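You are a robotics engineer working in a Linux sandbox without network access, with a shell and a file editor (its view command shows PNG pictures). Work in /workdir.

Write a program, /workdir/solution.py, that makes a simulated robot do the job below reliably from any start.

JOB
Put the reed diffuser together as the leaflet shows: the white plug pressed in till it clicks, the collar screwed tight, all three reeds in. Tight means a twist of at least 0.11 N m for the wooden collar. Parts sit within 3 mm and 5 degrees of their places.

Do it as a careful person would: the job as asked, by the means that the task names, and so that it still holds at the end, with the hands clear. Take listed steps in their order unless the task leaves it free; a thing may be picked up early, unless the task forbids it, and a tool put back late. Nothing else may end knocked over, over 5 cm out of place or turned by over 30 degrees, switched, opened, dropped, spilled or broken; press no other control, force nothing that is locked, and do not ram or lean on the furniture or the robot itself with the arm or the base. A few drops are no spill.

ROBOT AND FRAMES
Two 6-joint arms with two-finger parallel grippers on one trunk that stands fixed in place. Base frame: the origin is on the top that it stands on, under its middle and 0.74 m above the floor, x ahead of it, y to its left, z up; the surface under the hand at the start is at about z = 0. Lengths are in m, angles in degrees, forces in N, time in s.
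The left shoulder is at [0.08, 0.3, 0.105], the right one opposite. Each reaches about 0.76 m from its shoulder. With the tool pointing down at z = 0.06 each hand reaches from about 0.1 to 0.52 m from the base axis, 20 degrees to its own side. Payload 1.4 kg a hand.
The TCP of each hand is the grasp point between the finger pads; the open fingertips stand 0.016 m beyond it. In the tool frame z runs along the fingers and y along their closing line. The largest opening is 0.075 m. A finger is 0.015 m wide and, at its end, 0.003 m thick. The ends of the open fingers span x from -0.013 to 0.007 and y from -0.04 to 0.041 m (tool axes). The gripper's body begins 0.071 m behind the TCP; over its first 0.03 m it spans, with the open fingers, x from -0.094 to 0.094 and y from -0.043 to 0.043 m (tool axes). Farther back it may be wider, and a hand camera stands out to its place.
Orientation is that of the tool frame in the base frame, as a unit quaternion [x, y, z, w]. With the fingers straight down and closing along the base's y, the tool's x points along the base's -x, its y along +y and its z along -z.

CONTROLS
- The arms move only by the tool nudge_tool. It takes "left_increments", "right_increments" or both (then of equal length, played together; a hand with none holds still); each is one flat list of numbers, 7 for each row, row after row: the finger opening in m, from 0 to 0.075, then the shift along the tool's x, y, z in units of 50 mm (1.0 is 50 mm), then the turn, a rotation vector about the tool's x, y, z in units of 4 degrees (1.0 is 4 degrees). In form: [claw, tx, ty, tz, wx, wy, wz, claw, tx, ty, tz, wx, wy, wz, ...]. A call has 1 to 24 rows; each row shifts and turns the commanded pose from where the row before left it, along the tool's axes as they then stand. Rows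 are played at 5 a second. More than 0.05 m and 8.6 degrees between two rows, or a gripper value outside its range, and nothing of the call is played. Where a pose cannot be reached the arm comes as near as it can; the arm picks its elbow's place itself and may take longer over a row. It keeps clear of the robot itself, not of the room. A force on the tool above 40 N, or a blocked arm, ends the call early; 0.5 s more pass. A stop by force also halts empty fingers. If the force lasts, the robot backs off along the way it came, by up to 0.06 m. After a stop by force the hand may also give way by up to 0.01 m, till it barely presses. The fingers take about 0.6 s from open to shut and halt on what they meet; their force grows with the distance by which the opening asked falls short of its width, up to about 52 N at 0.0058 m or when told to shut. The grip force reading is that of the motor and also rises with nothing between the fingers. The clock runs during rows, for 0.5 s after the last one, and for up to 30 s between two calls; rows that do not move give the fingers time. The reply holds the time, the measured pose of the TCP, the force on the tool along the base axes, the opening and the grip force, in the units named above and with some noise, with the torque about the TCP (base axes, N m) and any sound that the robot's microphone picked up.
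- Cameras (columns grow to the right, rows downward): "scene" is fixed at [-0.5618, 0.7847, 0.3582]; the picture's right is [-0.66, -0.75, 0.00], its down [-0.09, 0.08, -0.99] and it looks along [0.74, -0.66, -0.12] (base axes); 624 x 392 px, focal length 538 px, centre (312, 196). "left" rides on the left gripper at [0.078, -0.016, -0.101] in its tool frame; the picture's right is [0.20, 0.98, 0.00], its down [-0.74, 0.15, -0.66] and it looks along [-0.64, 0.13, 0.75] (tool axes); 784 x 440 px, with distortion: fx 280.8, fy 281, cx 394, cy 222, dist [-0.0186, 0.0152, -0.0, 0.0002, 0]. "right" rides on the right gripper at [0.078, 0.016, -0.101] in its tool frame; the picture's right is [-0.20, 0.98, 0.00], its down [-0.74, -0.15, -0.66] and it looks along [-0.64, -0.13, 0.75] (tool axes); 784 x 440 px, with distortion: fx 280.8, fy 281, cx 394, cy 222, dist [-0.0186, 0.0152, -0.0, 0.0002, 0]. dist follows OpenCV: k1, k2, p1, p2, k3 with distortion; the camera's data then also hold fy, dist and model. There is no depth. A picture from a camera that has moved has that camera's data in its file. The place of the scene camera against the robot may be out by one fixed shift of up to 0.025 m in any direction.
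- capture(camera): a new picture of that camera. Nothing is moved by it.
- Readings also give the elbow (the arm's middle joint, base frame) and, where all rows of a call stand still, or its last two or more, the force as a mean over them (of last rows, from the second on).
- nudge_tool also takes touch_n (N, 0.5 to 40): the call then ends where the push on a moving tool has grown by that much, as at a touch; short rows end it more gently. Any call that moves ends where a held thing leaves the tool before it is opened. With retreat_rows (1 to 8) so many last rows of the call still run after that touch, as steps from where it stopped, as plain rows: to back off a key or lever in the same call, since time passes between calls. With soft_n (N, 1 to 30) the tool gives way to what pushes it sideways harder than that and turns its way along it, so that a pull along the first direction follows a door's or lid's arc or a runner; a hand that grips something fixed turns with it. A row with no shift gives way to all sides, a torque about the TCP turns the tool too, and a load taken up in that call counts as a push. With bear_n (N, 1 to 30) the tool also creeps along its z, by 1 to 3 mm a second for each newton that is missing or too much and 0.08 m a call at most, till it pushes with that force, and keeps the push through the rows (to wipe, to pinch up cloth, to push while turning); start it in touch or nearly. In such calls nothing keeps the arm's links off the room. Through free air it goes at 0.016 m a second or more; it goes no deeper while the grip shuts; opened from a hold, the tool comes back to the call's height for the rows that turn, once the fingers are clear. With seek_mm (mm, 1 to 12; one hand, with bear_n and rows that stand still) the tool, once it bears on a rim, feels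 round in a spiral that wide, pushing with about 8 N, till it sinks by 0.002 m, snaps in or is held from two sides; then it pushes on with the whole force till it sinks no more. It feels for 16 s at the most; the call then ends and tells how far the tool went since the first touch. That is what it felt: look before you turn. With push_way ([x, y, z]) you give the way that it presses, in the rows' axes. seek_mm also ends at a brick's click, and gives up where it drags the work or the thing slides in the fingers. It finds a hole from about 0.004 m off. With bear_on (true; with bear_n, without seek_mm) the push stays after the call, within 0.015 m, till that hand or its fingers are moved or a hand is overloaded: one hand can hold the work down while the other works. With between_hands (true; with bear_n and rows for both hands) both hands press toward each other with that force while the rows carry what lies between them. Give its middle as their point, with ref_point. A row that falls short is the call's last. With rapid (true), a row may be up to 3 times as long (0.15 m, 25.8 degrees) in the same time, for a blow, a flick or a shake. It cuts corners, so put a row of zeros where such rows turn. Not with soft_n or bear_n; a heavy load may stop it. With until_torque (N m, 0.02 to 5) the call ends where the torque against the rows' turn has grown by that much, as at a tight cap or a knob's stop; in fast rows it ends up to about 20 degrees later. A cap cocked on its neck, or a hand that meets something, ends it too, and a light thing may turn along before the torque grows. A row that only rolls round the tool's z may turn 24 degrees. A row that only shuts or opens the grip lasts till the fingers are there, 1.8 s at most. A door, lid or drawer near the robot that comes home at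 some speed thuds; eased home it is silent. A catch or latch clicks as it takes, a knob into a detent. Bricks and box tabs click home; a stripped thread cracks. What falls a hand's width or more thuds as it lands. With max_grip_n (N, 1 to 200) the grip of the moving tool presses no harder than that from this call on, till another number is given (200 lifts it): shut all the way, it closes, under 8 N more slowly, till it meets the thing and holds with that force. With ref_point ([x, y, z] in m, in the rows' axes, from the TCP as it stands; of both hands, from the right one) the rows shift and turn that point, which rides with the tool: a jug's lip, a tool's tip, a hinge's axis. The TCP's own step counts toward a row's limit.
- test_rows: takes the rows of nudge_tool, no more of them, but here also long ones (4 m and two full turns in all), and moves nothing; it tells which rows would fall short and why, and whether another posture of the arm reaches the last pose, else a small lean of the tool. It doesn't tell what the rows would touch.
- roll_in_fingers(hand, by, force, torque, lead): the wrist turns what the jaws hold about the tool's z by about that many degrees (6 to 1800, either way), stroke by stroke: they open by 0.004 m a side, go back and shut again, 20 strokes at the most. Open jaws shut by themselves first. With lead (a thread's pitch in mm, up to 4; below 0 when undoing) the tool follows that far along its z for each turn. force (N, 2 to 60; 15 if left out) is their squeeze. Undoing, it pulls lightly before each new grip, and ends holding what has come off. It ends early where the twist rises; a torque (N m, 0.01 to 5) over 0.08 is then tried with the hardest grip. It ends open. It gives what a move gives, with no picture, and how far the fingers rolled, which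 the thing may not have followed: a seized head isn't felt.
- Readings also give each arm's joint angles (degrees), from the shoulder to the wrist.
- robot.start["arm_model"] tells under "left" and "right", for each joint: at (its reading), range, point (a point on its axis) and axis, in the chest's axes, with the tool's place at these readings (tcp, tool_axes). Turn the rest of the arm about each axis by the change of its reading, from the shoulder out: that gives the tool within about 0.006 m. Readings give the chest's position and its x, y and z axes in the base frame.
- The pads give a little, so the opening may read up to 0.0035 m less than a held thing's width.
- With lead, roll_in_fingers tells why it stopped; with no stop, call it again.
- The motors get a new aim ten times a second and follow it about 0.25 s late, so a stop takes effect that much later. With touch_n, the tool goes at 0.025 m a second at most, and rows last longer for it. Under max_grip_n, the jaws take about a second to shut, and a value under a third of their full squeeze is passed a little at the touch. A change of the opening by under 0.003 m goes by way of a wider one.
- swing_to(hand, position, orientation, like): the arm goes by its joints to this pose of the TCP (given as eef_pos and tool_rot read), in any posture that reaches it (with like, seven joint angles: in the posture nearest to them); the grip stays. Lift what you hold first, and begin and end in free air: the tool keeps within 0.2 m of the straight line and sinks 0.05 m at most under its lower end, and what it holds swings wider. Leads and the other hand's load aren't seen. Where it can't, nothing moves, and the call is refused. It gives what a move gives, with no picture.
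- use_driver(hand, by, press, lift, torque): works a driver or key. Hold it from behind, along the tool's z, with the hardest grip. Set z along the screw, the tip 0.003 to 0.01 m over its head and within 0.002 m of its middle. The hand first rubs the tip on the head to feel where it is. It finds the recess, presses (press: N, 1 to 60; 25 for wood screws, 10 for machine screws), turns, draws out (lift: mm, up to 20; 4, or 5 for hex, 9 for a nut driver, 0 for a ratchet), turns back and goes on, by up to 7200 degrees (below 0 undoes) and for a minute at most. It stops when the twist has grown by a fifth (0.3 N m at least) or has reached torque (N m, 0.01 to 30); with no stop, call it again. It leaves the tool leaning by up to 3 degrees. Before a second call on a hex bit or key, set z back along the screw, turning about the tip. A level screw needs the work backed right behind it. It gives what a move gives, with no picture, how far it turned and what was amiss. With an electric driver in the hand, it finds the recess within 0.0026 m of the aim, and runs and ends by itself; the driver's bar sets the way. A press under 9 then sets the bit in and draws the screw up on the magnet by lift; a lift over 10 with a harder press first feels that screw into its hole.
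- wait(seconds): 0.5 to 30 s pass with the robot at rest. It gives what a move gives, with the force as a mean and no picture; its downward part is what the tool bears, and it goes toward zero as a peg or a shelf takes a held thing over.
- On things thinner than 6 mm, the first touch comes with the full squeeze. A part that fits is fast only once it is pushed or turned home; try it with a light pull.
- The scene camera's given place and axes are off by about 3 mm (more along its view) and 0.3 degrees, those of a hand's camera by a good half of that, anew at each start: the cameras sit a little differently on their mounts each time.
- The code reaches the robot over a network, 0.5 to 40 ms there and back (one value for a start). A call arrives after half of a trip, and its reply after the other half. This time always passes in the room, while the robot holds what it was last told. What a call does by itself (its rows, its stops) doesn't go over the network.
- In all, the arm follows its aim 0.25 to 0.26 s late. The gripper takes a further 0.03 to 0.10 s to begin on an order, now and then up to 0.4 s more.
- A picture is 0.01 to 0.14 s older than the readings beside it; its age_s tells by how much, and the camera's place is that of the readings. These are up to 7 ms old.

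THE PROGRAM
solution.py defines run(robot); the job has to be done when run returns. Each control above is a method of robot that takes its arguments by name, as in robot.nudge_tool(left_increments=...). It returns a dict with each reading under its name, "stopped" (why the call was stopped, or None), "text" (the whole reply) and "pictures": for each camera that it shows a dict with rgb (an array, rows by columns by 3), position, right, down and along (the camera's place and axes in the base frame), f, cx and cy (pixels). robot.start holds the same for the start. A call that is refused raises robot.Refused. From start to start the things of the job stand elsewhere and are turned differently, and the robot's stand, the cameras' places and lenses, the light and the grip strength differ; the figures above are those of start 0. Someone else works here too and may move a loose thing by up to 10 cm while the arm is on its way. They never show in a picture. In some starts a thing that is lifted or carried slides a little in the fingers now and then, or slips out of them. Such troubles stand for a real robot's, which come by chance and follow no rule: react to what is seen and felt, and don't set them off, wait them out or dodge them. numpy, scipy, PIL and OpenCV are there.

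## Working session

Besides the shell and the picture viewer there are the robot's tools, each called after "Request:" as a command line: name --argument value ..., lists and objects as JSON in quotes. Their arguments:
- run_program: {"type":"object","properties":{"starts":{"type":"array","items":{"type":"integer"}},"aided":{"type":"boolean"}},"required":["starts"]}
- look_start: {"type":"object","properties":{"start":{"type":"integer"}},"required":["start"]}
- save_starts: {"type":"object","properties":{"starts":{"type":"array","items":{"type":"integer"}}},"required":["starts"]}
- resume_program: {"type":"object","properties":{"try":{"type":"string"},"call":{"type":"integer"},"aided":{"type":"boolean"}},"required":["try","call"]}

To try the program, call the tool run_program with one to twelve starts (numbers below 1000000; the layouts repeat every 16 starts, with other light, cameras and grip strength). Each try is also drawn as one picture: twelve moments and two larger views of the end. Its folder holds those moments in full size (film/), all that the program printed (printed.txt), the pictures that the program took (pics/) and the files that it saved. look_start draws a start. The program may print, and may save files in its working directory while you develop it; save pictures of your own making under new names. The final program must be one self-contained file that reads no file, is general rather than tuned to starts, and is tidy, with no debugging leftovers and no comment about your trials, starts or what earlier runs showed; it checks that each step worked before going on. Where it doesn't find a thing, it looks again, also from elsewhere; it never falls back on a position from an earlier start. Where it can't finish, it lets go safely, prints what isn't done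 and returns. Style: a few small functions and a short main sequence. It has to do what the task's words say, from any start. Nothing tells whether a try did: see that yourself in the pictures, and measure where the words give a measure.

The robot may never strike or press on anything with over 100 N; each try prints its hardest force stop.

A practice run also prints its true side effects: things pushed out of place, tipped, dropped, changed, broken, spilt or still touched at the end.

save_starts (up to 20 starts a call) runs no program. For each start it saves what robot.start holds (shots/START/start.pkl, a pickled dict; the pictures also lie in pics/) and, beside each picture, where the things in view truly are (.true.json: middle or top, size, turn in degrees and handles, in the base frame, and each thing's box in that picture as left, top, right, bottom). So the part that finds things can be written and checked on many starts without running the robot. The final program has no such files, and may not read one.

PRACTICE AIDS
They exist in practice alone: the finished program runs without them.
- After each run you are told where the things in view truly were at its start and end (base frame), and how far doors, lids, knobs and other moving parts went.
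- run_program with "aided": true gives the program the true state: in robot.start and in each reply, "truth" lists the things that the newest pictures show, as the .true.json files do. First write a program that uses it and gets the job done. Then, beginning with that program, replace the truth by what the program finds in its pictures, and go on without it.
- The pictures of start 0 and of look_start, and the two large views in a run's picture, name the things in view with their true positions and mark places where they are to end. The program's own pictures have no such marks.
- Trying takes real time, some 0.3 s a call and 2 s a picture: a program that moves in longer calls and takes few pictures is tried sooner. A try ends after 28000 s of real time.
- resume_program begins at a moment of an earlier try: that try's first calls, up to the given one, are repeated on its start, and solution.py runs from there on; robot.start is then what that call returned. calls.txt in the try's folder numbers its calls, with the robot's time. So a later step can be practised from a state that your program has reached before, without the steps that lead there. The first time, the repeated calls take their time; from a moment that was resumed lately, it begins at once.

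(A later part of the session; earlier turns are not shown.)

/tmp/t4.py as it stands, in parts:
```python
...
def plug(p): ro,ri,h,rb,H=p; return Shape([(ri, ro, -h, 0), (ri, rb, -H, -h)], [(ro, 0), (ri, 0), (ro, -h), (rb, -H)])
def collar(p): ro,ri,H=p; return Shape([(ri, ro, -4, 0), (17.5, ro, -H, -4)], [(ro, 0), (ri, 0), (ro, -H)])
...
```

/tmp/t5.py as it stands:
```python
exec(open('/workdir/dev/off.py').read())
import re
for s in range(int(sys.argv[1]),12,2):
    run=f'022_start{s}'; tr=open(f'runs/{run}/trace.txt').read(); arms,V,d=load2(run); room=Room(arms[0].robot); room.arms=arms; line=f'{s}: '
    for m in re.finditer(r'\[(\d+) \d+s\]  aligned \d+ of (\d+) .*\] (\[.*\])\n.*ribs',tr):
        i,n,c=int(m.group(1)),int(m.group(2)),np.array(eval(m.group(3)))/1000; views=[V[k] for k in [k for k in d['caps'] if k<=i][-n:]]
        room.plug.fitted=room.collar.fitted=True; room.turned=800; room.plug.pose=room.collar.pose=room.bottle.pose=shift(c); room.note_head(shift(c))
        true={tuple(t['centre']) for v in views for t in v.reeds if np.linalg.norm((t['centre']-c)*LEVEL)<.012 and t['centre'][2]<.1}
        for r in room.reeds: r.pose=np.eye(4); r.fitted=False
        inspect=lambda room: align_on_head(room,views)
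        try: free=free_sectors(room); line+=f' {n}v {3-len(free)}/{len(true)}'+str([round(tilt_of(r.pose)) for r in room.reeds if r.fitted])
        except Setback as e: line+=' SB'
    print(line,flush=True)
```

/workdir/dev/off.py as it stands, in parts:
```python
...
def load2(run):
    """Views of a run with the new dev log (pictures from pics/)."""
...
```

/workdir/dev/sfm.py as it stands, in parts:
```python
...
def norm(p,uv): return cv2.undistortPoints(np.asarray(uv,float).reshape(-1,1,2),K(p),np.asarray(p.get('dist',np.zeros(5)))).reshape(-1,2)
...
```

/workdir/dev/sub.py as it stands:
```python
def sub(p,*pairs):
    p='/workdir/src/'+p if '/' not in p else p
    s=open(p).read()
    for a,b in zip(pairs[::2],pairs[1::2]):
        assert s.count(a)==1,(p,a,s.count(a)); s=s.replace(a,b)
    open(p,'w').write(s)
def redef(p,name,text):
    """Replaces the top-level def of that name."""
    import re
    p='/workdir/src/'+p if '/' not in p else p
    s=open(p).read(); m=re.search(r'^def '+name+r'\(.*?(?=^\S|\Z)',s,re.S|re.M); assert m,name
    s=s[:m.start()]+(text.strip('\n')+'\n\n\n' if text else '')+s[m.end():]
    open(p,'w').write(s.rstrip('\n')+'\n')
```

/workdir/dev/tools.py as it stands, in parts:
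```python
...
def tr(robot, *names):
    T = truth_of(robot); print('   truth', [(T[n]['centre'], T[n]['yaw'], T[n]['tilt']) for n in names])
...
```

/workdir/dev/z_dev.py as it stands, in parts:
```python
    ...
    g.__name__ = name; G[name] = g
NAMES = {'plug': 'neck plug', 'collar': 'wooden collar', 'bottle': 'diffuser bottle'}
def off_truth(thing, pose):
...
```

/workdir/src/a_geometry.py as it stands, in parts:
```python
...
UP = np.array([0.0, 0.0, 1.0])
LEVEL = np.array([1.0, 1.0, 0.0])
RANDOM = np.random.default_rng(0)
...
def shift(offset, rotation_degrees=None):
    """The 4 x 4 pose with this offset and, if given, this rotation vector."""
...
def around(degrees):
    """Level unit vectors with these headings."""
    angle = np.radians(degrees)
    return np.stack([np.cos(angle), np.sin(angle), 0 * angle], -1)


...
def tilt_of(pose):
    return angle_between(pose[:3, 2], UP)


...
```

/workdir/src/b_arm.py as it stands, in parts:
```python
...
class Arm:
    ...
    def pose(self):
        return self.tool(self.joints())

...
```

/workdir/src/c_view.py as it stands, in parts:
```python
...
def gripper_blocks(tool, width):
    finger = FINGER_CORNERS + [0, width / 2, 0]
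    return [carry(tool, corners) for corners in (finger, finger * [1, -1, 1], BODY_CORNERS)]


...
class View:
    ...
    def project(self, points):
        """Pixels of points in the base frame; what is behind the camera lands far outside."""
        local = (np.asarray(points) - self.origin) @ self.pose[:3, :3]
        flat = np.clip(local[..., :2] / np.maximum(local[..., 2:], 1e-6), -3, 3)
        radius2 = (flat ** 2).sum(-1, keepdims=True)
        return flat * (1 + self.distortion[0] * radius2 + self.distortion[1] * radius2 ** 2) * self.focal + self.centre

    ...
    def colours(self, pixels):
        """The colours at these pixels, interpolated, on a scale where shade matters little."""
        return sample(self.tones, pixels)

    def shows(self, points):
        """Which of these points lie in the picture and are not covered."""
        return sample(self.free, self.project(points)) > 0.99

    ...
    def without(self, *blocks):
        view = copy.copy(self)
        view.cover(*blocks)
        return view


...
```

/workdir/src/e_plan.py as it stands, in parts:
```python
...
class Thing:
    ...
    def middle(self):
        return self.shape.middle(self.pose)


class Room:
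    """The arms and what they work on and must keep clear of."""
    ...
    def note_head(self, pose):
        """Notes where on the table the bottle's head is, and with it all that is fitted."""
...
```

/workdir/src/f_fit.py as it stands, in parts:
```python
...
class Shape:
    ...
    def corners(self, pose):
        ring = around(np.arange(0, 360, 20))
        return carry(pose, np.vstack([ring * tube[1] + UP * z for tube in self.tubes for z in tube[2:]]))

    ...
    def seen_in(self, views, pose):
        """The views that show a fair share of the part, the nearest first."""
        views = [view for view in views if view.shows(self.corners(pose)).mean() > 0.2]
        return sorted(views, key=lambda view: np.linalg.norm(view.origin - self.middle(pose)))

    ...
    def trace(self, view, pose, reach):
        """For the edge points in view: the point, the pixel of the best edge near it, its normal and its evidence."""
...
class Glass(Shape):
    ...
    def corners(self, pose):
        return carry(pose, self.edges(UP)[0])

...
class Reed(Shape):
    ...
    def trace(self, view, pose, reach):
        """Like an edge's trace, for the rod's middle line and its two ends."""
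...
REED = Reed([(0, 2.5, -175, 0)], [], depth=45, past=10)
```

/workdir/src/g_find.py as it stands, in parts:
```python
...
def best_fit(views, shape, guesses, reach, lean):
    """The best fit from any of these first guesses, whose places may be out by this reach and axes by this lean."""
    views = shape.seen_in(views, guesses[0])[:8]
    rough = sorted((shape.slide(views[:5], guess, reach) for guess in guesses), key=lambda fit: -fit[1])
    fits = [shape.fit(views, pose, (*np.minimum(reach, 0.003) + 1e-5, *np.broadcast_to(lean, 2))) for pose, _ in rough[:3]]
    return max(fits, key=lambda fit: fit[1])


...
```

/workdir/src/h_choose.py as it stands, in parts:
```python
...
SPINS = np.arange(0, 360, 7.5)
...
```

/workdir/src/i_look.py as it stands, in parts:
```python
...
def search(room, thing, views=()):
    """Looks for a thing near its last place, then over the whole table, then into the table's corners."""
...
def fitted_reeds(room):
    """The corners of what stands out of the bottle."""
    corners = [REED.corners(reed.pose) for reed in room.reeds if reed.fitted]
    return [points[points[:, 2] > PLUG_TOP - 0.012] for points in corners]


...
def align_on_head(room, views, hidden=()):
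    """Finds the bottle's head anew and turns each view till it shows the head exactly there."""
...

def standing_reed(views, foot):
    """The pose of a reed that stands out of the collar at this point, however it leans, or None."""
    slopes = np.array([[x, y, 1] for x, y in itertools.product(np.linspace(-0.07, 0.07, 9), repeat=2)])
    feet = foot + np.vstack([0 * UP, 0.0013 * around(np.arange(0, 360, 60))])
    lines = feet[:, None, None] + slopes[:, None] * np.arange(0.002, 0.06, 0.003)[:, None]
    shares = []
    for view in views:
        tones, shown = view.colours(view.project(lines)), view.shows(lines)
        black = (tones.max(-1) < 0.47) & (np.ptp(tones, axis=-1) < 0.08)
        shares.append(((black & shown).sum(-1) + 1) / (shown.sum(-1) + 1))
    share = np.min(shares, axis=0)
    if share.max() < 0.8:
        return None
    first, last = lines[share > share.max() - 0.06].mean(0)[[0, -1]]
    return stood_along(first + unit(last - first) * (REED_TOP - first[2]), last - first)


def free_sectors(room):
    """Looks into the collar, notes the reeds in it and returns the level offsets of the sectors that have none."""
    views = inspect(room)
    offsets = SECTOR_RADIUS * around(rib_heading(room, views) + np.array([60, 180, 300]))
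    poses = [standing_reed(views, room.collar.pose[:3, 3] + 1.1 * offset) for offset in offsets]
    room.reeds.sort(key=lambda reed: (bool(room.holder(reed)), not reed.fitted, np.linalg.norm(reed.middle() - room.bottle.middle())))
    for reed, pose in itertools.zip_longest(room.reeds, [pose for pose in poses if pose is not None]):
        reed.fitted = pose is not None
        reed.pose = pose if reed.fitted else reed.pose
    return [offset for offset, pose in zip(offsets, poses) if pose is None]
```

```bash
cd /workdir && python - <<'E'
exec(open('/workdir/dev/sub.py').read())
sub('i_look.py','''def standing_reed(views, foot):
    """The pose of a reed that stands out of the collar at this point, however it leans, or None."""''','''def standing_reed(views, top, sector):
    """The pose of a reed that stands out of the collar's top in this sector, however it leans, or None."""''',
'feet = foot + np.vstack','feet = top + 1.25 * sector + np.vstack',
'''        tones, shown = view.colours(view.project(lines)), view.shows(lines)
        black = (tones.max(-1) < 0.47) & (np.ptp(tones, axis=-1) < 0.08)
''','''        wood = np.median(view.colours(view.project(top + 0.016 * around(SPINS)))[:, 0])
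        black, shown = view.colours(view.project(lines)).max(-1) < 0.8 * wood, view.shows(lines)
''','standing_reed(views, room.collar.pose[:3, 3] + 1.1 * offset)','standing_reed(views, room.collar.pose[:3, 3], offset)')
s=open('/tmp/t5.py').read()
s=s.replace("import re\n","import re\nsrc=open('src/i_look.py').read(); exec(re.search(r'def standing_reed.*?\\n\\n\\n',src,re.S).group(0).replace('    if share.max() < 0.8','    SH.append(int(share.max()*100))\\n    if share.max() < 0.8')); SH=[]\n").replace("+str([round(tilt_of(r.pose)) for r in room.reeds if r.fitted])","+str(SH[-3:]).replace(' ','')")
open('/tmp/t5.py','w').write(s)
E
export OMP_NUM_THREADS=1; (python /tmp/t5.py 0 > /tmp/o0.txt 2>&1 & python /tmp/t5.py 1 > /tmp/o1.txt 2>&1; wait); cat /tmp/o0.txt /tmp/o1.txt | sort -n
```

```text
0:  4v 0/0[9,19,9] 2v 0/0[14,28,14] 4v 1/1[100,19,19] 2v 1/1[100,28,28] 2v 1/1[90,29,19]
1:  4v 0/0[9,14,14] 2v 0/0[14,23,14] 4v 1/1[100,14,23] 2v 0/0[19,33,14]
2:  4v 0/0[9,14,14] 2v 0/0[19,28,14] 2v 0/0[33,21,14] 2v 0/0[9,23,14]
3:  4v 0/0[9,14,9] 4v 1/1[100,14,14] 2v 1/1[100,19,19] 2v 1/1[100,61,23] 2v 1/1[100,23,23]
4:  4v 0/0[14,15,14] 4v 1/1[100,19,14] 4v 2/2[100,95,19] 2v 2/2[100,100,52]
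5:  4v 0/0[9,19,14] 2v 0/0[23,19,14] 2v 0/0[28,23,14] 2v 0/0[23,33,14]
6:  4v 0/0[11,14,9] 4v 1/1[100,23,9]
7:  4v 0/0[14,14,9] 4v 1/1[100,19,9]
8:  4v 0/0[14,17,14] 4v 1/1[100,47,19] 4v 1/1[100,17,19] 4v 1/1[100,19,14]
9:  4v 0/0[14,9,14] 4v 1/1[100,14,14] 2v 1/1[100,14,38]
10:  4v 0/0[14,18,9] 2v 0/0[14,30,14] 4v 1/1[100,19,17] 2v 1/1[100,35,19]
11:  4v 0/0[10,14,14] 4v 1/1[100,14,14] 2v 1/1[100,33,23] 2v 1/1[100,42,14] 2v 1/1[100,23,19]
```

```bash
cd /workdir && cat > /tmp/t7.py <<'E'
exec(open('/workdir/dev/off.py').read())
import re
for s in range(int(sys.argv[1]),12,2):
    run=f'022_start{s}'; tr=open(f'runs/{run}/trace.txt').read(); tr=tr[tr.index('== put_in_reed'):]; arms,V,d=load2(run); room=Room(arms[0].robot); room.arms=arms; line=f'{s}: '
    for m in list(re.finditer(r'\[(\d+) \d+s\]  aligned \d+ of 3 .*\] (\[.*\])\n.*(hold|SETB)',tr))[:6]:
        i,c=int(m.group(1)),np.array(eval(m.group(2)))/1000; views=[V[k] for k in [k for k in d['caps'] if k<=i][-3:]]
        room.plug.fitted=room.collar.fitted=True; room.turned=800; room.plug.pose=room.collar.pose=room.bottle.pose=shift(c); room.note_head(shift(c))
        reeds={tuple(t['centre']):t for v in views for t in v.reeds}; held=[t for t in reeds.values() if t['centre'][2]>.15][0]
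        C=[v.truth['wooden collar'] for v in views if 'wooden collar' in v.truth][0]['centre']; off=(c-C)*LEVEL
        for r in room.reeds: r.pose=np.eye(4); r.fitted=False
        for r,t in zip(room.reeds,[t for t in reeds.values() if np.linalg.norm((t['centre']-c)*LEVEL)<.012 and t['centre'][2]<.1]): r.fitted=True; r.pose=shift(t['centre']+off+UP*.088)
        arm=views[-1].arm; hand=gripper_blocks(*views[-1].hands[arm.side]); views=[v.without(*hand) for v in views[:2]]+views[2:]
        E=shift(held['centre']+off+UP*.0875+RANDOM.normal(0,.0015,3))
        try: al=[v.without(*fitted_reeds(room)) for v in align_on_head(room,views,[REED.corners(E)])]
        except Setback: line+=' SB'; continue
        P,q=best_fit(al,REED,[E],(.003,)*3,(.5,2)); e=(REED.middle(P)-room.collar.pose[:3,3])-(np.array(held['centre'])-[C[0],C[1],.113])
        line+=f" {len(REED.seen_in(al,E))}v q{q:.1f}"+str((e*1000).round().astype(int)).replace('  ',' ').replace('[ ','[')
    print(line,flush=True)
E
export OMP_NUM_THREADS=1; (python /tmp/t7.py 0 > /tmp/o0.txt 2>&1 & python /tmp/t7.py 1 > /tmp/o1.txt 2>&1; wait); cat /tmp/o0.txt /tmp/o1.txt | sort -n
```

```text
  return v / np.linalg.norm(v, axis=-1, keepdims=True)
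  return v / np.linalg.norm(v, axis=-1, keepdims=True)
/workdir/src/a_geometry.py:21: RuntimeWarning: invalid value encountered in divide
/workdir/src/a_geometry.py:21: RuntimeWarning: invalid value encountered in divide
0:  2v q0.9[0 0 1] 2v q1.0[1 0 2] 2v q1.0[0 0 1] 2v q1.0[0 0 1] 1v q1.0[-1 -1 1] 2v q0.8[0 0 0]
1:  3v q0.9[-1 0 2] 2v q1.0[0 0 2] 2v q1.0[0 1 2] 2v q1.0[0 0 2] 2v q1.0[0 0 2] 2v q0.9[-1 1 -1]
2:  2v q0.8[0 1 1] 2v q1.0[0 0 1] 2v q0.9[0 1 1] 2v q0.9[0 0 1] 2v q0.9[1 0 1] 2v q0.9[1 1 1]
3:  1v q1.0[1 0 1] 2v q0.9[0 0 2] 2v q0.9[0 0 0] 2v q0.9[1 -1 1] 2v q0.9[0 -1 1] 2v q0.9[0 0 0]
4:  3v q1.0[0 0 2] 3v q0.9[0 0 2] 3v q1.0[0 0 2] 3v q1.0[1 0 2] 2v q0.9[1 -1 1] 2v q0.9[0 0 2]
5:  2v q1.0[0 -1 2] 2v q0.9[0 -1 3] 2v q0.9[0 0 0] 2v q1.0[1 -1 1] 2v q1.0[0 -1 1] 2v q0.9[0 -1 0]
6:  2v q1.0[1 1 2] 3v q1.0[0 0 1] 3v q1.0[0 0 1]
7:  1v q0.7[0 2 2] 2v q0.9[0 1 -1]
8:  2v q1.0[-1 0 3] 2v q0.9[0 0 3] 2v q0.9[-1 0 2] 1v q1.0[0 0 2] 1v q1.0[0 0 2] 1v q1.0[1 1 0]
9:  2v q1.0[0 1 2] 2v q0.9[0 0 1] 2v q1.0[-1 0 1] 2v q1.0[-1 0 1] 2v q0.8[-1 0 3] 2v q1.0[0 0 4]
10:  2v q1.0[2 -2 3] 2v q1.0[0 0 1] 3v q0.8[1 0 2] 2v q0.9[0 -1 -1]
11:  2v q0.9[0 0 2] 2v q0.9[0 0 2] 2v q1.0[0 0 2] 2v q1.0[-1 1 1] 3v q0.9[0 1 1] 2v q1.0[0 1 2]
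```

```bash
cd /workdir && ls && wc -l src/* dev/* && cat build.sh
```

```text
build.sh
dev
pics
runs
shots
solution.py
src
start0
      85 src/a_geometry.py
     196 src/b_arm.py
      81 src/c_view.py
      77 src/d_calibrate.py
     158 src/e_plan.py
     200 src/f_fit.py
     175 src/g_find.py
     174 src/h_choose.py
     175 src/i_look.py
     151 src/j_hand.py
     128 src/k_steps.py
      66 src/m_main.py
      49 dev/base.py
   23938 dev/cache_9.pkl
      57 dev/design.py
       1 dev/err_0.pkl
       1 dev/err_1.pkl
       3 dev/err_10.pkl
       2 dev/err_11.pkl
       1 dev/err_12.pkl
       0 dev/err_13.pkl
       1 dev/err_14.pkl
       2 dev/err_15.pkl
       1 dev/err_2.pkl
       0 dev/err_3.pkl
       1 dev/err_4.pkl
       0 dev/err_5.pkl
       1 dev/err_6.pkl
       1 dev/err_7.pkl
       0 dev/err_8.pkl
       2 dev/err_9.pkl
      34 dev/kin.py
      25 dev/mask_left.png
      24 dev/mask_right.png
      66 dev/off.py
      90 dev/reedfit.py
       1 dev/room_0.pkl
       2 dev/room_1.pkl
       1 dev/room_10.pkl
       0 dev/room_11.pkl
       2 dev/room_12.pkl
       0 dev/room_13.pkl
       1 dev/room_14.pkl
       2 dev/room_15.pkl
       1 dev/room_2.pkl
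       3 dev/room_3.pkl
       0 dev/room_4.pkl
       3 dev/room_5.pkl
       1 dev/room_6.pkl
       3 dev/room_7.pkl
       1 dev/room_8.pkl
       2 dev/room_9.pkl
      92 dev/sfm.py
      13 dev/sub.py
      99 dev/tools.py
       3 dev/tr.sh
      11 dev/turns.py
       6 dev/x1.py
      14 dev/x10.py
      36 dev/x11.py
      20 dev/x12.py
       6 dev/x13.py
      22 dev/x2.py
      27 dev/x3.py
      24 dev/x4.py
      24 dev/x5.py
      18 dev/x6.py
      11 dev/x7.py
      24 dev/x8.py
      14 dev/x9.py
     105 dev/z_dev.py
   26558 total
#!/bin/bash
cd /workdir; cat src/[a-y]_*.py "$@" > solution.py; python -c "import ast,sys; ast.parse(open('solution.py').read())"
```

```bash
cd /workdir && cat src/a_geometry.py src/b_arm.py src/c_view.py
```

```text
import copy
import itertools

import cv2
import numpy as np
from scipy.spatial.distance import cdist
from scipy.spatial.transform import Rotation

UP = np.array([0.0, 0.0, 1.0])
LEVEL = np.array([1.0, 1.0, 0.0])
RANDOM = np.random.default_rng(0)


class Setback(Exception):
    """A step did not work. The robot backs off, looks again and repeats it."""


# ---------------------------------------------------------------- geometry

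def unit(v):
    return v / np.linalg.norm(v, axis=-1, keepdims=True)


def turn(axis, degrees):
    """The 4 x 4 pose that turns about 'x', 'y' or 'z'."""
    i, j = {"x": (1, 2), "y": (2, 0), "z": (0, 1)}[axis]
    pose = np.eye(4)
    pose[i, i] = pose[j, j] = np.cos(np.radians(degrees))
    pose[j, i] = np.sin(np.radians(degrees))
    pose[i, j] = -pose[j, i]
    return pose


def shift(offset, rotation_degrees=None):
    """The 4 x 4 pose with this offset and, if given, this rotation vector."""
    pose = np.eye(4)
    pose[:3, 3] = offset
    if rotation_degrees is not None:
        pose[:3, :3] = cv2.Rodrigues(np.radians(np.array(rotation_degrees, float)))[0]
    return pose


def carry(pose, points):
    return np.asarray(points) @ pose[:3, :3].T + pose[:3, 3]


def rotation_of(pose):
    return Rotation.from_matrix(pose[:3, :3]).as_rotvec(degrees=True)


def angle_between(a, b):
    return np.degrees(np.arccos(np.clip(unit(a) @ unit(b), -1, 1)))


def around(degrees):
    """Level unit vectors with these headings."""
    angle = np.radians(degrees)
    return np.stack([np.cos(angle), np.sin(angle), 0 * angle], -1)


def stood_along(point, axis):
    """The pose at a point whose z runs along the axis."""
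    return shift(point) @ turn("z", np.degrees(np.arctan2(axis[1], axis[0]))) @ turn("y", angle_between(axis, UP))


def tilt_of(pose):
    return angle_between(pose[:3, 2], UP)


def spun(pose, point, degrees):
    """The pose turned about the vertical through a point."""
    return shift(point) @ turn("z", degrees) @ shift(-point) @ pose


def line_between(start, end, step, step_degrees=7.0):
    """Poses along a straight line, without its start."""
    way, twist = end[:3, 3] - start[:3, 3], rotation_of(np.linalg.inv(start) @ end)
    count = int(max(np.linalg.norm(way) / step, np.linalg.norm(twist) / step_degrees)) + 1
    return [shift(way * k / count) @ start @ shift(0, twist * k / count) for k in range(1, count + 1)]


def tool_pose(point, heading, lean):
    """The tool at a point, its fingers leaning from straight down toward the heading."""
    return shift(point) @ turn("z", heading) @ turn("y", 180 - lean)


# ---------------------------------------------------------------- the arms

UPPER_ARM, FOREARM, CRANK, WRIST = 0.264, 0.2525, 13.82, 0.074
WRIST_TO_TCP = np.array([0.0441, 0.0, 0.1666])
JOINT_LOW = np.array([-148.0, -88.0, 2.0, -88.0, 2.0, -118.0])
JOINT_HIGH = np.array([173.0, 118.0, 175.0, 88.0, 178.0, 118.0])
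LINK_MASSES = (1.47, 0.98, 0.47, 0.4, 0.6)
JOINT_STIFFNESS = np.array([5.0, 5.0, 6.0, 0.55, 0.27, 0.25])  # N m per degree
OPEN, FINGERTIP = 0.075, 0.016

# What the readings leave out, per arm: joint offsets (degrees), the sag of joints 2 to 5 (degrees per N m),
# the shift (m) and turn (degrees) of the camera on its mount, and the shift and lean of the arm's foot.
ERROR_MEAN = np.array([0.0] * 6 + [0.05, 0.04, 0.4, 0.85] + [0.0] * 11)
ERROR_SPREAD = np.array([3.0] * 6 + [0.015, 0.015, 0.12, 0.2] + [0.0018] * 3 + [0.15] * 3 + [0.003] * 3 + [0.8] * 2)


class Arm:
    """One arm's geometry. Joint angles and poses are true ones unless they are called 'read'."""

    def __init__(self, robot, side):
        self.robot, self.side, self.sign = robot, side, 1 if side == "right" else -1
        self.read_foot = shift([0.06, -0.3 * self.sign, 0.105])
        self.reply, self.opening, self.heard = robot.start, OPEN, ""
        self.held = self.hold = None  # the thing in the fingers, and its pose in the tool frame
        self.home = np.delete(robot.start["arm_model"][side]["at"], 2)
        self.aim = self.tool(self.home, read=True)
        self.set_error(ERROR_MEAN)
        self.mount = np.linalg.inv(self.aim) @ camera_pose(robot.start["pictures"][side])
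        self.first_view = View(self, robot.start["pictures"][side])

    def set_error(self, error):
        """The foot is put so that the TCP is read nearly right in the arm's first posture."""
        self.error, self.foot = error, self.read_foot @ shift(error[16:19], [*error[19:], 0])
        drift = self.tool(self.home + self.deviation(self.home)) - self.tool(self.home, read=True)
        self.foot[:3, 3] += error[16:19] - drift[:3, 3]
        self.lens_shift, self.lens_turn = shift(error[10:13]), shift(0, error[13:16])

    def links(self, q, read=False):
        """The poses of shoulder, elbow, wrist pitch, wrist centre and TCP."""
        shoulder = (self.read_foot if read else self.foot) @ turn("z", self.sign * q[0]) @ shift([0.02, 0, 0]) @ turn("y", q[1])
        elbow = shoulder @ shift(UP * UPPER_ARM) @ turn("y", q[2] - CRANK)
        pitch = elbow @ shift(UP * FOREARM) @ turn("y", q[3] + CRANK)
        wrist = pitch @ shift(UP * WRIST) @ turn("x", self.sign * (q[4] - 90))
        return shoulder, elbow, pitch, wrist, wrist @ turn("z", self.sign * q[5]) @ shift(WRIST_TO_TCP)

    def tool(self, q, read=False):
        return self.links(q, read)[-1]

    def solve(self, pose, read=False):
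        """The joint angles of a tool pose, whatever their ranges; NaN where it is too far."""
        pose = np.linalg.inv(self.read_foot if read else self.foot) @ pose
        wrist = carry(pose, -WRIST_TO_TCP)
        yaw = np.degrees(np.arctan2(wrist[1], wrist[0]))
        rest = turn("z", -yaw) @ pose
        pitch = np.degrees(np.arctan2(rest[0, 2], rest[2, 2])) % 360
        sway = -np.degrees(np.arcsin(np.clip(rest[1, 2], -1, 1)))
        rest = turn("x", -sway) @ turn("y", -pitch) @ rest
        out = np.hypot(*wrist[:2]) - 0.02 - WRIST * np.sin(np.radians(pitch))
        up = wrist[2] - WRIST * np.cos(np.radians(pitch))
        bend = (out ** 2 + up ** 2 - UPPER_ARM ** 2 - FOREARM ** 2) / (2 * UPPER_ARM * FOREARM)
        if abs(bend) > 0.98:
            return np.full(6, np.nan)
        shoulder = np.degrees(np.arctan2(out, up) - np.arctan2(FOREARM * np.sqrt(1 - bend ** 2), UPPER_ARM + FOREARM * bend))
        elbow = np.degrees(np.arccos(bend)) + CRANK
        roll = np.degrees(np.arctan2(rest[1, 0], rest[0, 0]))
        return np.array([self.sign * yaw, shoulder, elbow, pitch - shoulder - elbow, 90 + self.sign * sway, self.sign * roll])

    def weight_torques(self, q):
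        """The torque of the arm's weight on joints 2 to 5."""
        links = self.links(q)
        at = [link[:3, 3] for link in links[:4]]
        centres = [(a + b) / 2 for a, b in zip(at, at[1:])] + [carry(links[3], UP * d) for d in (0.01, 0.08)]
        axes = [links[0][:3, 1]] * 3 + [self.sign * links[3][:3, 0]]
        levers = [np.array(LINK_MASSES[j:]) @ (centres[j:] - at[j]) for j in range(4)]
        return np.array([9.81 * (axis[1] * lever[0] - axis[0] * lever[1]) for axis, lever in zip(axes, levers)])

    def deviation(self, q):
        """True joint angles less read ones."""
        return self.error[:6] + np.r_[0, self.error[6:10] * self.weight_torques(q), 0]

    def read_pose(self):
        reply = self.reply
        return shift(reply[self.side + "_eef_pos"], Rotation.from_quat(reply[self.side + "_tool_rot"]).as_rotvec(degrees=True))

    def joints(self, read_pose=None):
        read = self.solve(self.read_pose() if read_pose is None else read_pose, read=True)
        return read + self.deviation(read)

    def pose(self):
        return self.tool(self.joints())

    def aimed_pose(self):
        return self.tool(self.joints(self.aim))

    def width(self):
        return self.reply[self.side + "_gripper_width"]

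    def lens(self):
        """The camera's pose in the tool frame."""
        return self.lens_shift @ self.mount @ self.lens_turn

    def spare_range(self, q):
        """Degrees left till the first joint is at its end, or the wrist too near the arm's upright axis."""
        read = q - self.error[:6] - np.r_[0, self.error[6:10] * [6.0, 4.5, 0.3, 0.0], 0]
        wrist_out = np.sin(np.radians(np.cumsum(q[1:4]) - [0, CRANK, 0])) @ [UPPER_ARM, FOREARM, WRIST]
        return -np.inf if np.isnan(q[0]) else min((read - JOINT_LOW).min(), (JOINT_HIGH - read).min(), (wrist_out - 0.03) / 0.004)

    def rows(self, path):
        """The rows of nudge_tool that lead through these joint angles."""
        rows = []
        for q in path:
            aim = self.tool(q - self.deviation(q), read=True)
            step = np.linalg.inv(self.aim) @ aim
            rows.append([self.opening, *step[:3, 3] / 0.05, *rotation_of(step) / 4])
            self.aim = aim
        return rows

    def play(self, path, still=0, **options):
        """Moves through these joint angles and then stands for some rows. Any stop on the way is a setback."""
        if not all(self.spare_range(q) > -1 for q in path):
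            raise Setback(f"the {self.side} arm cannot reach that far")
        rows = self.rows(path) + [[self.opening] + [0] * 6] * still
        for first in range(0, len(rows), 24):
            try:
                self.note(self.robot.nudge_tool(**{self.side + "_increments": np.ravel(rows[first:first + 24]).tolist()}, **options))
                stop = self.reply["stopped"] or self.reply.get(self.side + " hand out of reach, approached as far as the arm can")
            except self.robot.Refused as refusal:
                stop = refusal
            if stop:
                self.relax()
                raise Setback(f"the {self.side} arm was stopped: {stop}")

    def note(self, reply):
        self.reply = reply
        self.heard += str(reply.get("heard") or "")

    def rest(self):
        self.note(self.robot.wait(seconds=0.5))

    def relax(self):
        """Takes the pose where the tool now is as the one it was told."""
        self.aim = self.read_pose()

    def move(self, *poses, step=0.02, **options):
        """Moves the tool in straight lines."""
        legs = zip((self.aimed_pose(), *poses), poses)
        self.play([self.solve(pose) for start, end in legs for pose in line_between(start, end, step)], **options)

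    def settle(self, pose, step=0.012, tolerance=0.0004):
        """Moves to the pose and makes up for what the soft joints leave over."""
        self.move(pose, step=step)
        for _ in range(3):
            miss = pose[:3, 3] - self.pose()[:3, 3]
            if tolerance < np.linalg.norm(miss) < 0.01:
                self.move(shift(0.8 * miss) @ self.aimed_pose())

    def swing(self, *stations, **options):
        """Moves joint by joint through these stations."""
        path = [self.joints(self.aim)]
        for station in stations:
            for count in itertools.count(1):
                leg = np.linspace(path[-1], station, count + 1)
                steps = [np.linalg.inv(self.tool(a)) @ self.tool(b) for a, b in zip(leg, leg[1:])]
                if all(np.linalg.norm(s[:3, 3]) < 0.035 and np.linalg.norm(rotation_of(s)) < 8 for s in steps):
                    break
            path.extend(leg[1:])
        self.play(path[1:], **options)

    def bear_down(self, force, rows):
        """Creeps straight down till the tool pushes with this force."""
        self.play([], still=rows, bear_n=force, push_way=(-self.pose()[2, :3]).tolist())

    def set_fingers(self, opening, **options):
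        self.opening = opening
        self.play([], still=3, **options)

    def wrench(self):
        """The force and the torque on the tool after rows that stood still."""
        force = self.reply.get(self.side + "_mean force", self.reply[self.side + "_contact_force"])
        return np.r_[force, self.reply[self.side + "_moment"]]

    def yielding(self, q, wrench):
        """By how much the soft joints give under a wrench on the tool."""
        tool = self.tool(q)
        moved = [self.tool(q + step) for step in np.eye(6) * 0.01]
        levers = [np.r_[pose[:3, 3] - tool[:3, 3], np.radians(rotation_of(pose @ np.linalg.inv(tool)))] for pose in moved]
        return np.array(levers) / np.radians(0.01) @ wrench / JOINT_STIFFNESS

    def would_see(self, tool, points):
        """Whether all these points would be in the picture, beside the open fingers."""
        return self.first_view.shows(carry(self.first_view.tool @ np.linalg.inv(tool), points)).all()

    def look(self):
        self.rest()
        return View(self, self.robot.capture(camera=self.side)["pictures"][self.side])

# ---------------------------------------------------------------- pictures

FINGER_CORNERS = np.array([[-0.003, 0, 0.016], [0.004, 0, 0.016], [0.004, 0.003, 0.016], [-0.012, 0, 0], [-0.045, 0, -0.061],
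                           [0.007, 0, -0.061], [0.007, 0.028, -0.061], [0.007, 0.028, -0.075], [-0.045, 0, -0.075]])
BODY_CORNERS = np.array(list(itertools.product((-0.06, -0.003), (-0.06, 0.06), (-0.1, -0.063))))


def gripper_blocks(tool, width):
    finger = FINGER_CORNERS + [0, width / 2, 0]
    return [carry(tool, corners) for corners in (finger, finger * [1, -1, 1], BODY_CORNERS)]


def camera_pose(picture):
    axes = np.array([picture["right"], picture["down"], picture["along"]]).T
    return shift(picture["position"], Rotation.from_matrix(axes).as_rotvec(degrees=True))


class View:
    """A picture of a hand's camera and where it was taken."""

    def __init__(self, arm, picture):
        self.arm, self.rgb = arm, picture["rgb"]
        self.focal = np.array([picture["f"], picture.get("fy", picture["f"])])
        self.centre = np.array([picture["cx"], picture["cy"]])
        self.distortion = np.array(picture.get("dist", np.zeros(5)), float)
        self.read = arm.solve(camera_pose(picture) @ np.linalg.inv(arm.mount), read=True)
        self.place()
        self.tones = np.sqrt(self.rgb.astype(np.float32) / 255)
        self.free = np.pad(np.ones(np.subtract(self.rgb.shape[:2], 6), np.float32), 3)
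        self.cover(*gripper_blocks(self.tool, arm.width()))

    def place(self, play=0.0):
        self.tool = self.arm.tool(self.read + self.arm.deviation(self.read) + play)
        self.pose = self.tool @ self.arm.lens()
        self.origin = self.pose[:3, 3]

    def project(self, points):
        """Pixels of points in the base frame; what is behind the camera lands far outside."""
        local = (np.asarray(points) - self.origin) @ self.pose[:3, :3]
        flat = np.clip(local[..., :2] / np.maximum(local[..., 2:], 1e-6), -3, 3)
        radius2 = (flat ** 2).sum(-1, keepdims=True)
        return flat * (1 + self.distortion[0] * radius2 + self.distortion[1] * radius2 ** 2) * self.focal + self.centre

    def local_rays(self, pixels):
        matrix = np.array([[self.focal[0], 0, self.centre[0]], [0, self.focal[1], self.centre[1]], [0, 0, 1]])
        flat = cv2.undistortPoints(np.array(pixels, float).reshape(-1, 1, 2), matrix, self.distortion).reshape(-1, 2)
        return unit(np.c_[flat, np.ones(len(flat))])

    def rays(self, pixels):
        return self.local_rays(pixels) @ self.pose[:3, :3].T

    def colours(self, pixels):
        """The colours at these pixels, interpolated, on a scale where shade matters little."""
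        return sample(self.tones, pixels)

    def shows(self, points):
        """Which of these points lie in the picture and are not covered."""
        return sample(self.free, self.project(points)) > 0.99

    def cover(self, *blocks):
        """Marks what lies behind these convex blocks, given by their corners, as not shown."""
        self.free = self.free.copy()
        for corners in blocks:
            if ((corners - self.origin) @ self.pose[:3, 2]).min() > 0.005:
                outline = cv2.convexHull(self.project(corners).round().astype(np.int32))
                cv2.fillConvexPoly(self.free, outline, 0)
                cv2.polylines(self.free, [outline], True, 0, 5)

    def without(self, *blocks):
        view = copy.copy(self)
        view.cover(*blocks)
        return view


def sample(image, pixels):
    grid = np.asarray(pixels, np.float32).reshape(-1, 2)
    padded = np.resize(grid, (len(grid) // 1024 + 1, 1024, 2)) if len(grid) else np.zeros((1, 1, 2), np.float32)
    values = cv2.remap(image, padded, None, cv2.INTER_LINEAR)
    return values.reshape(-1, *image.shape[2:])[:len(grid)].reshape(np.shape(pixels)[:-1] + image.shape[2:])
```

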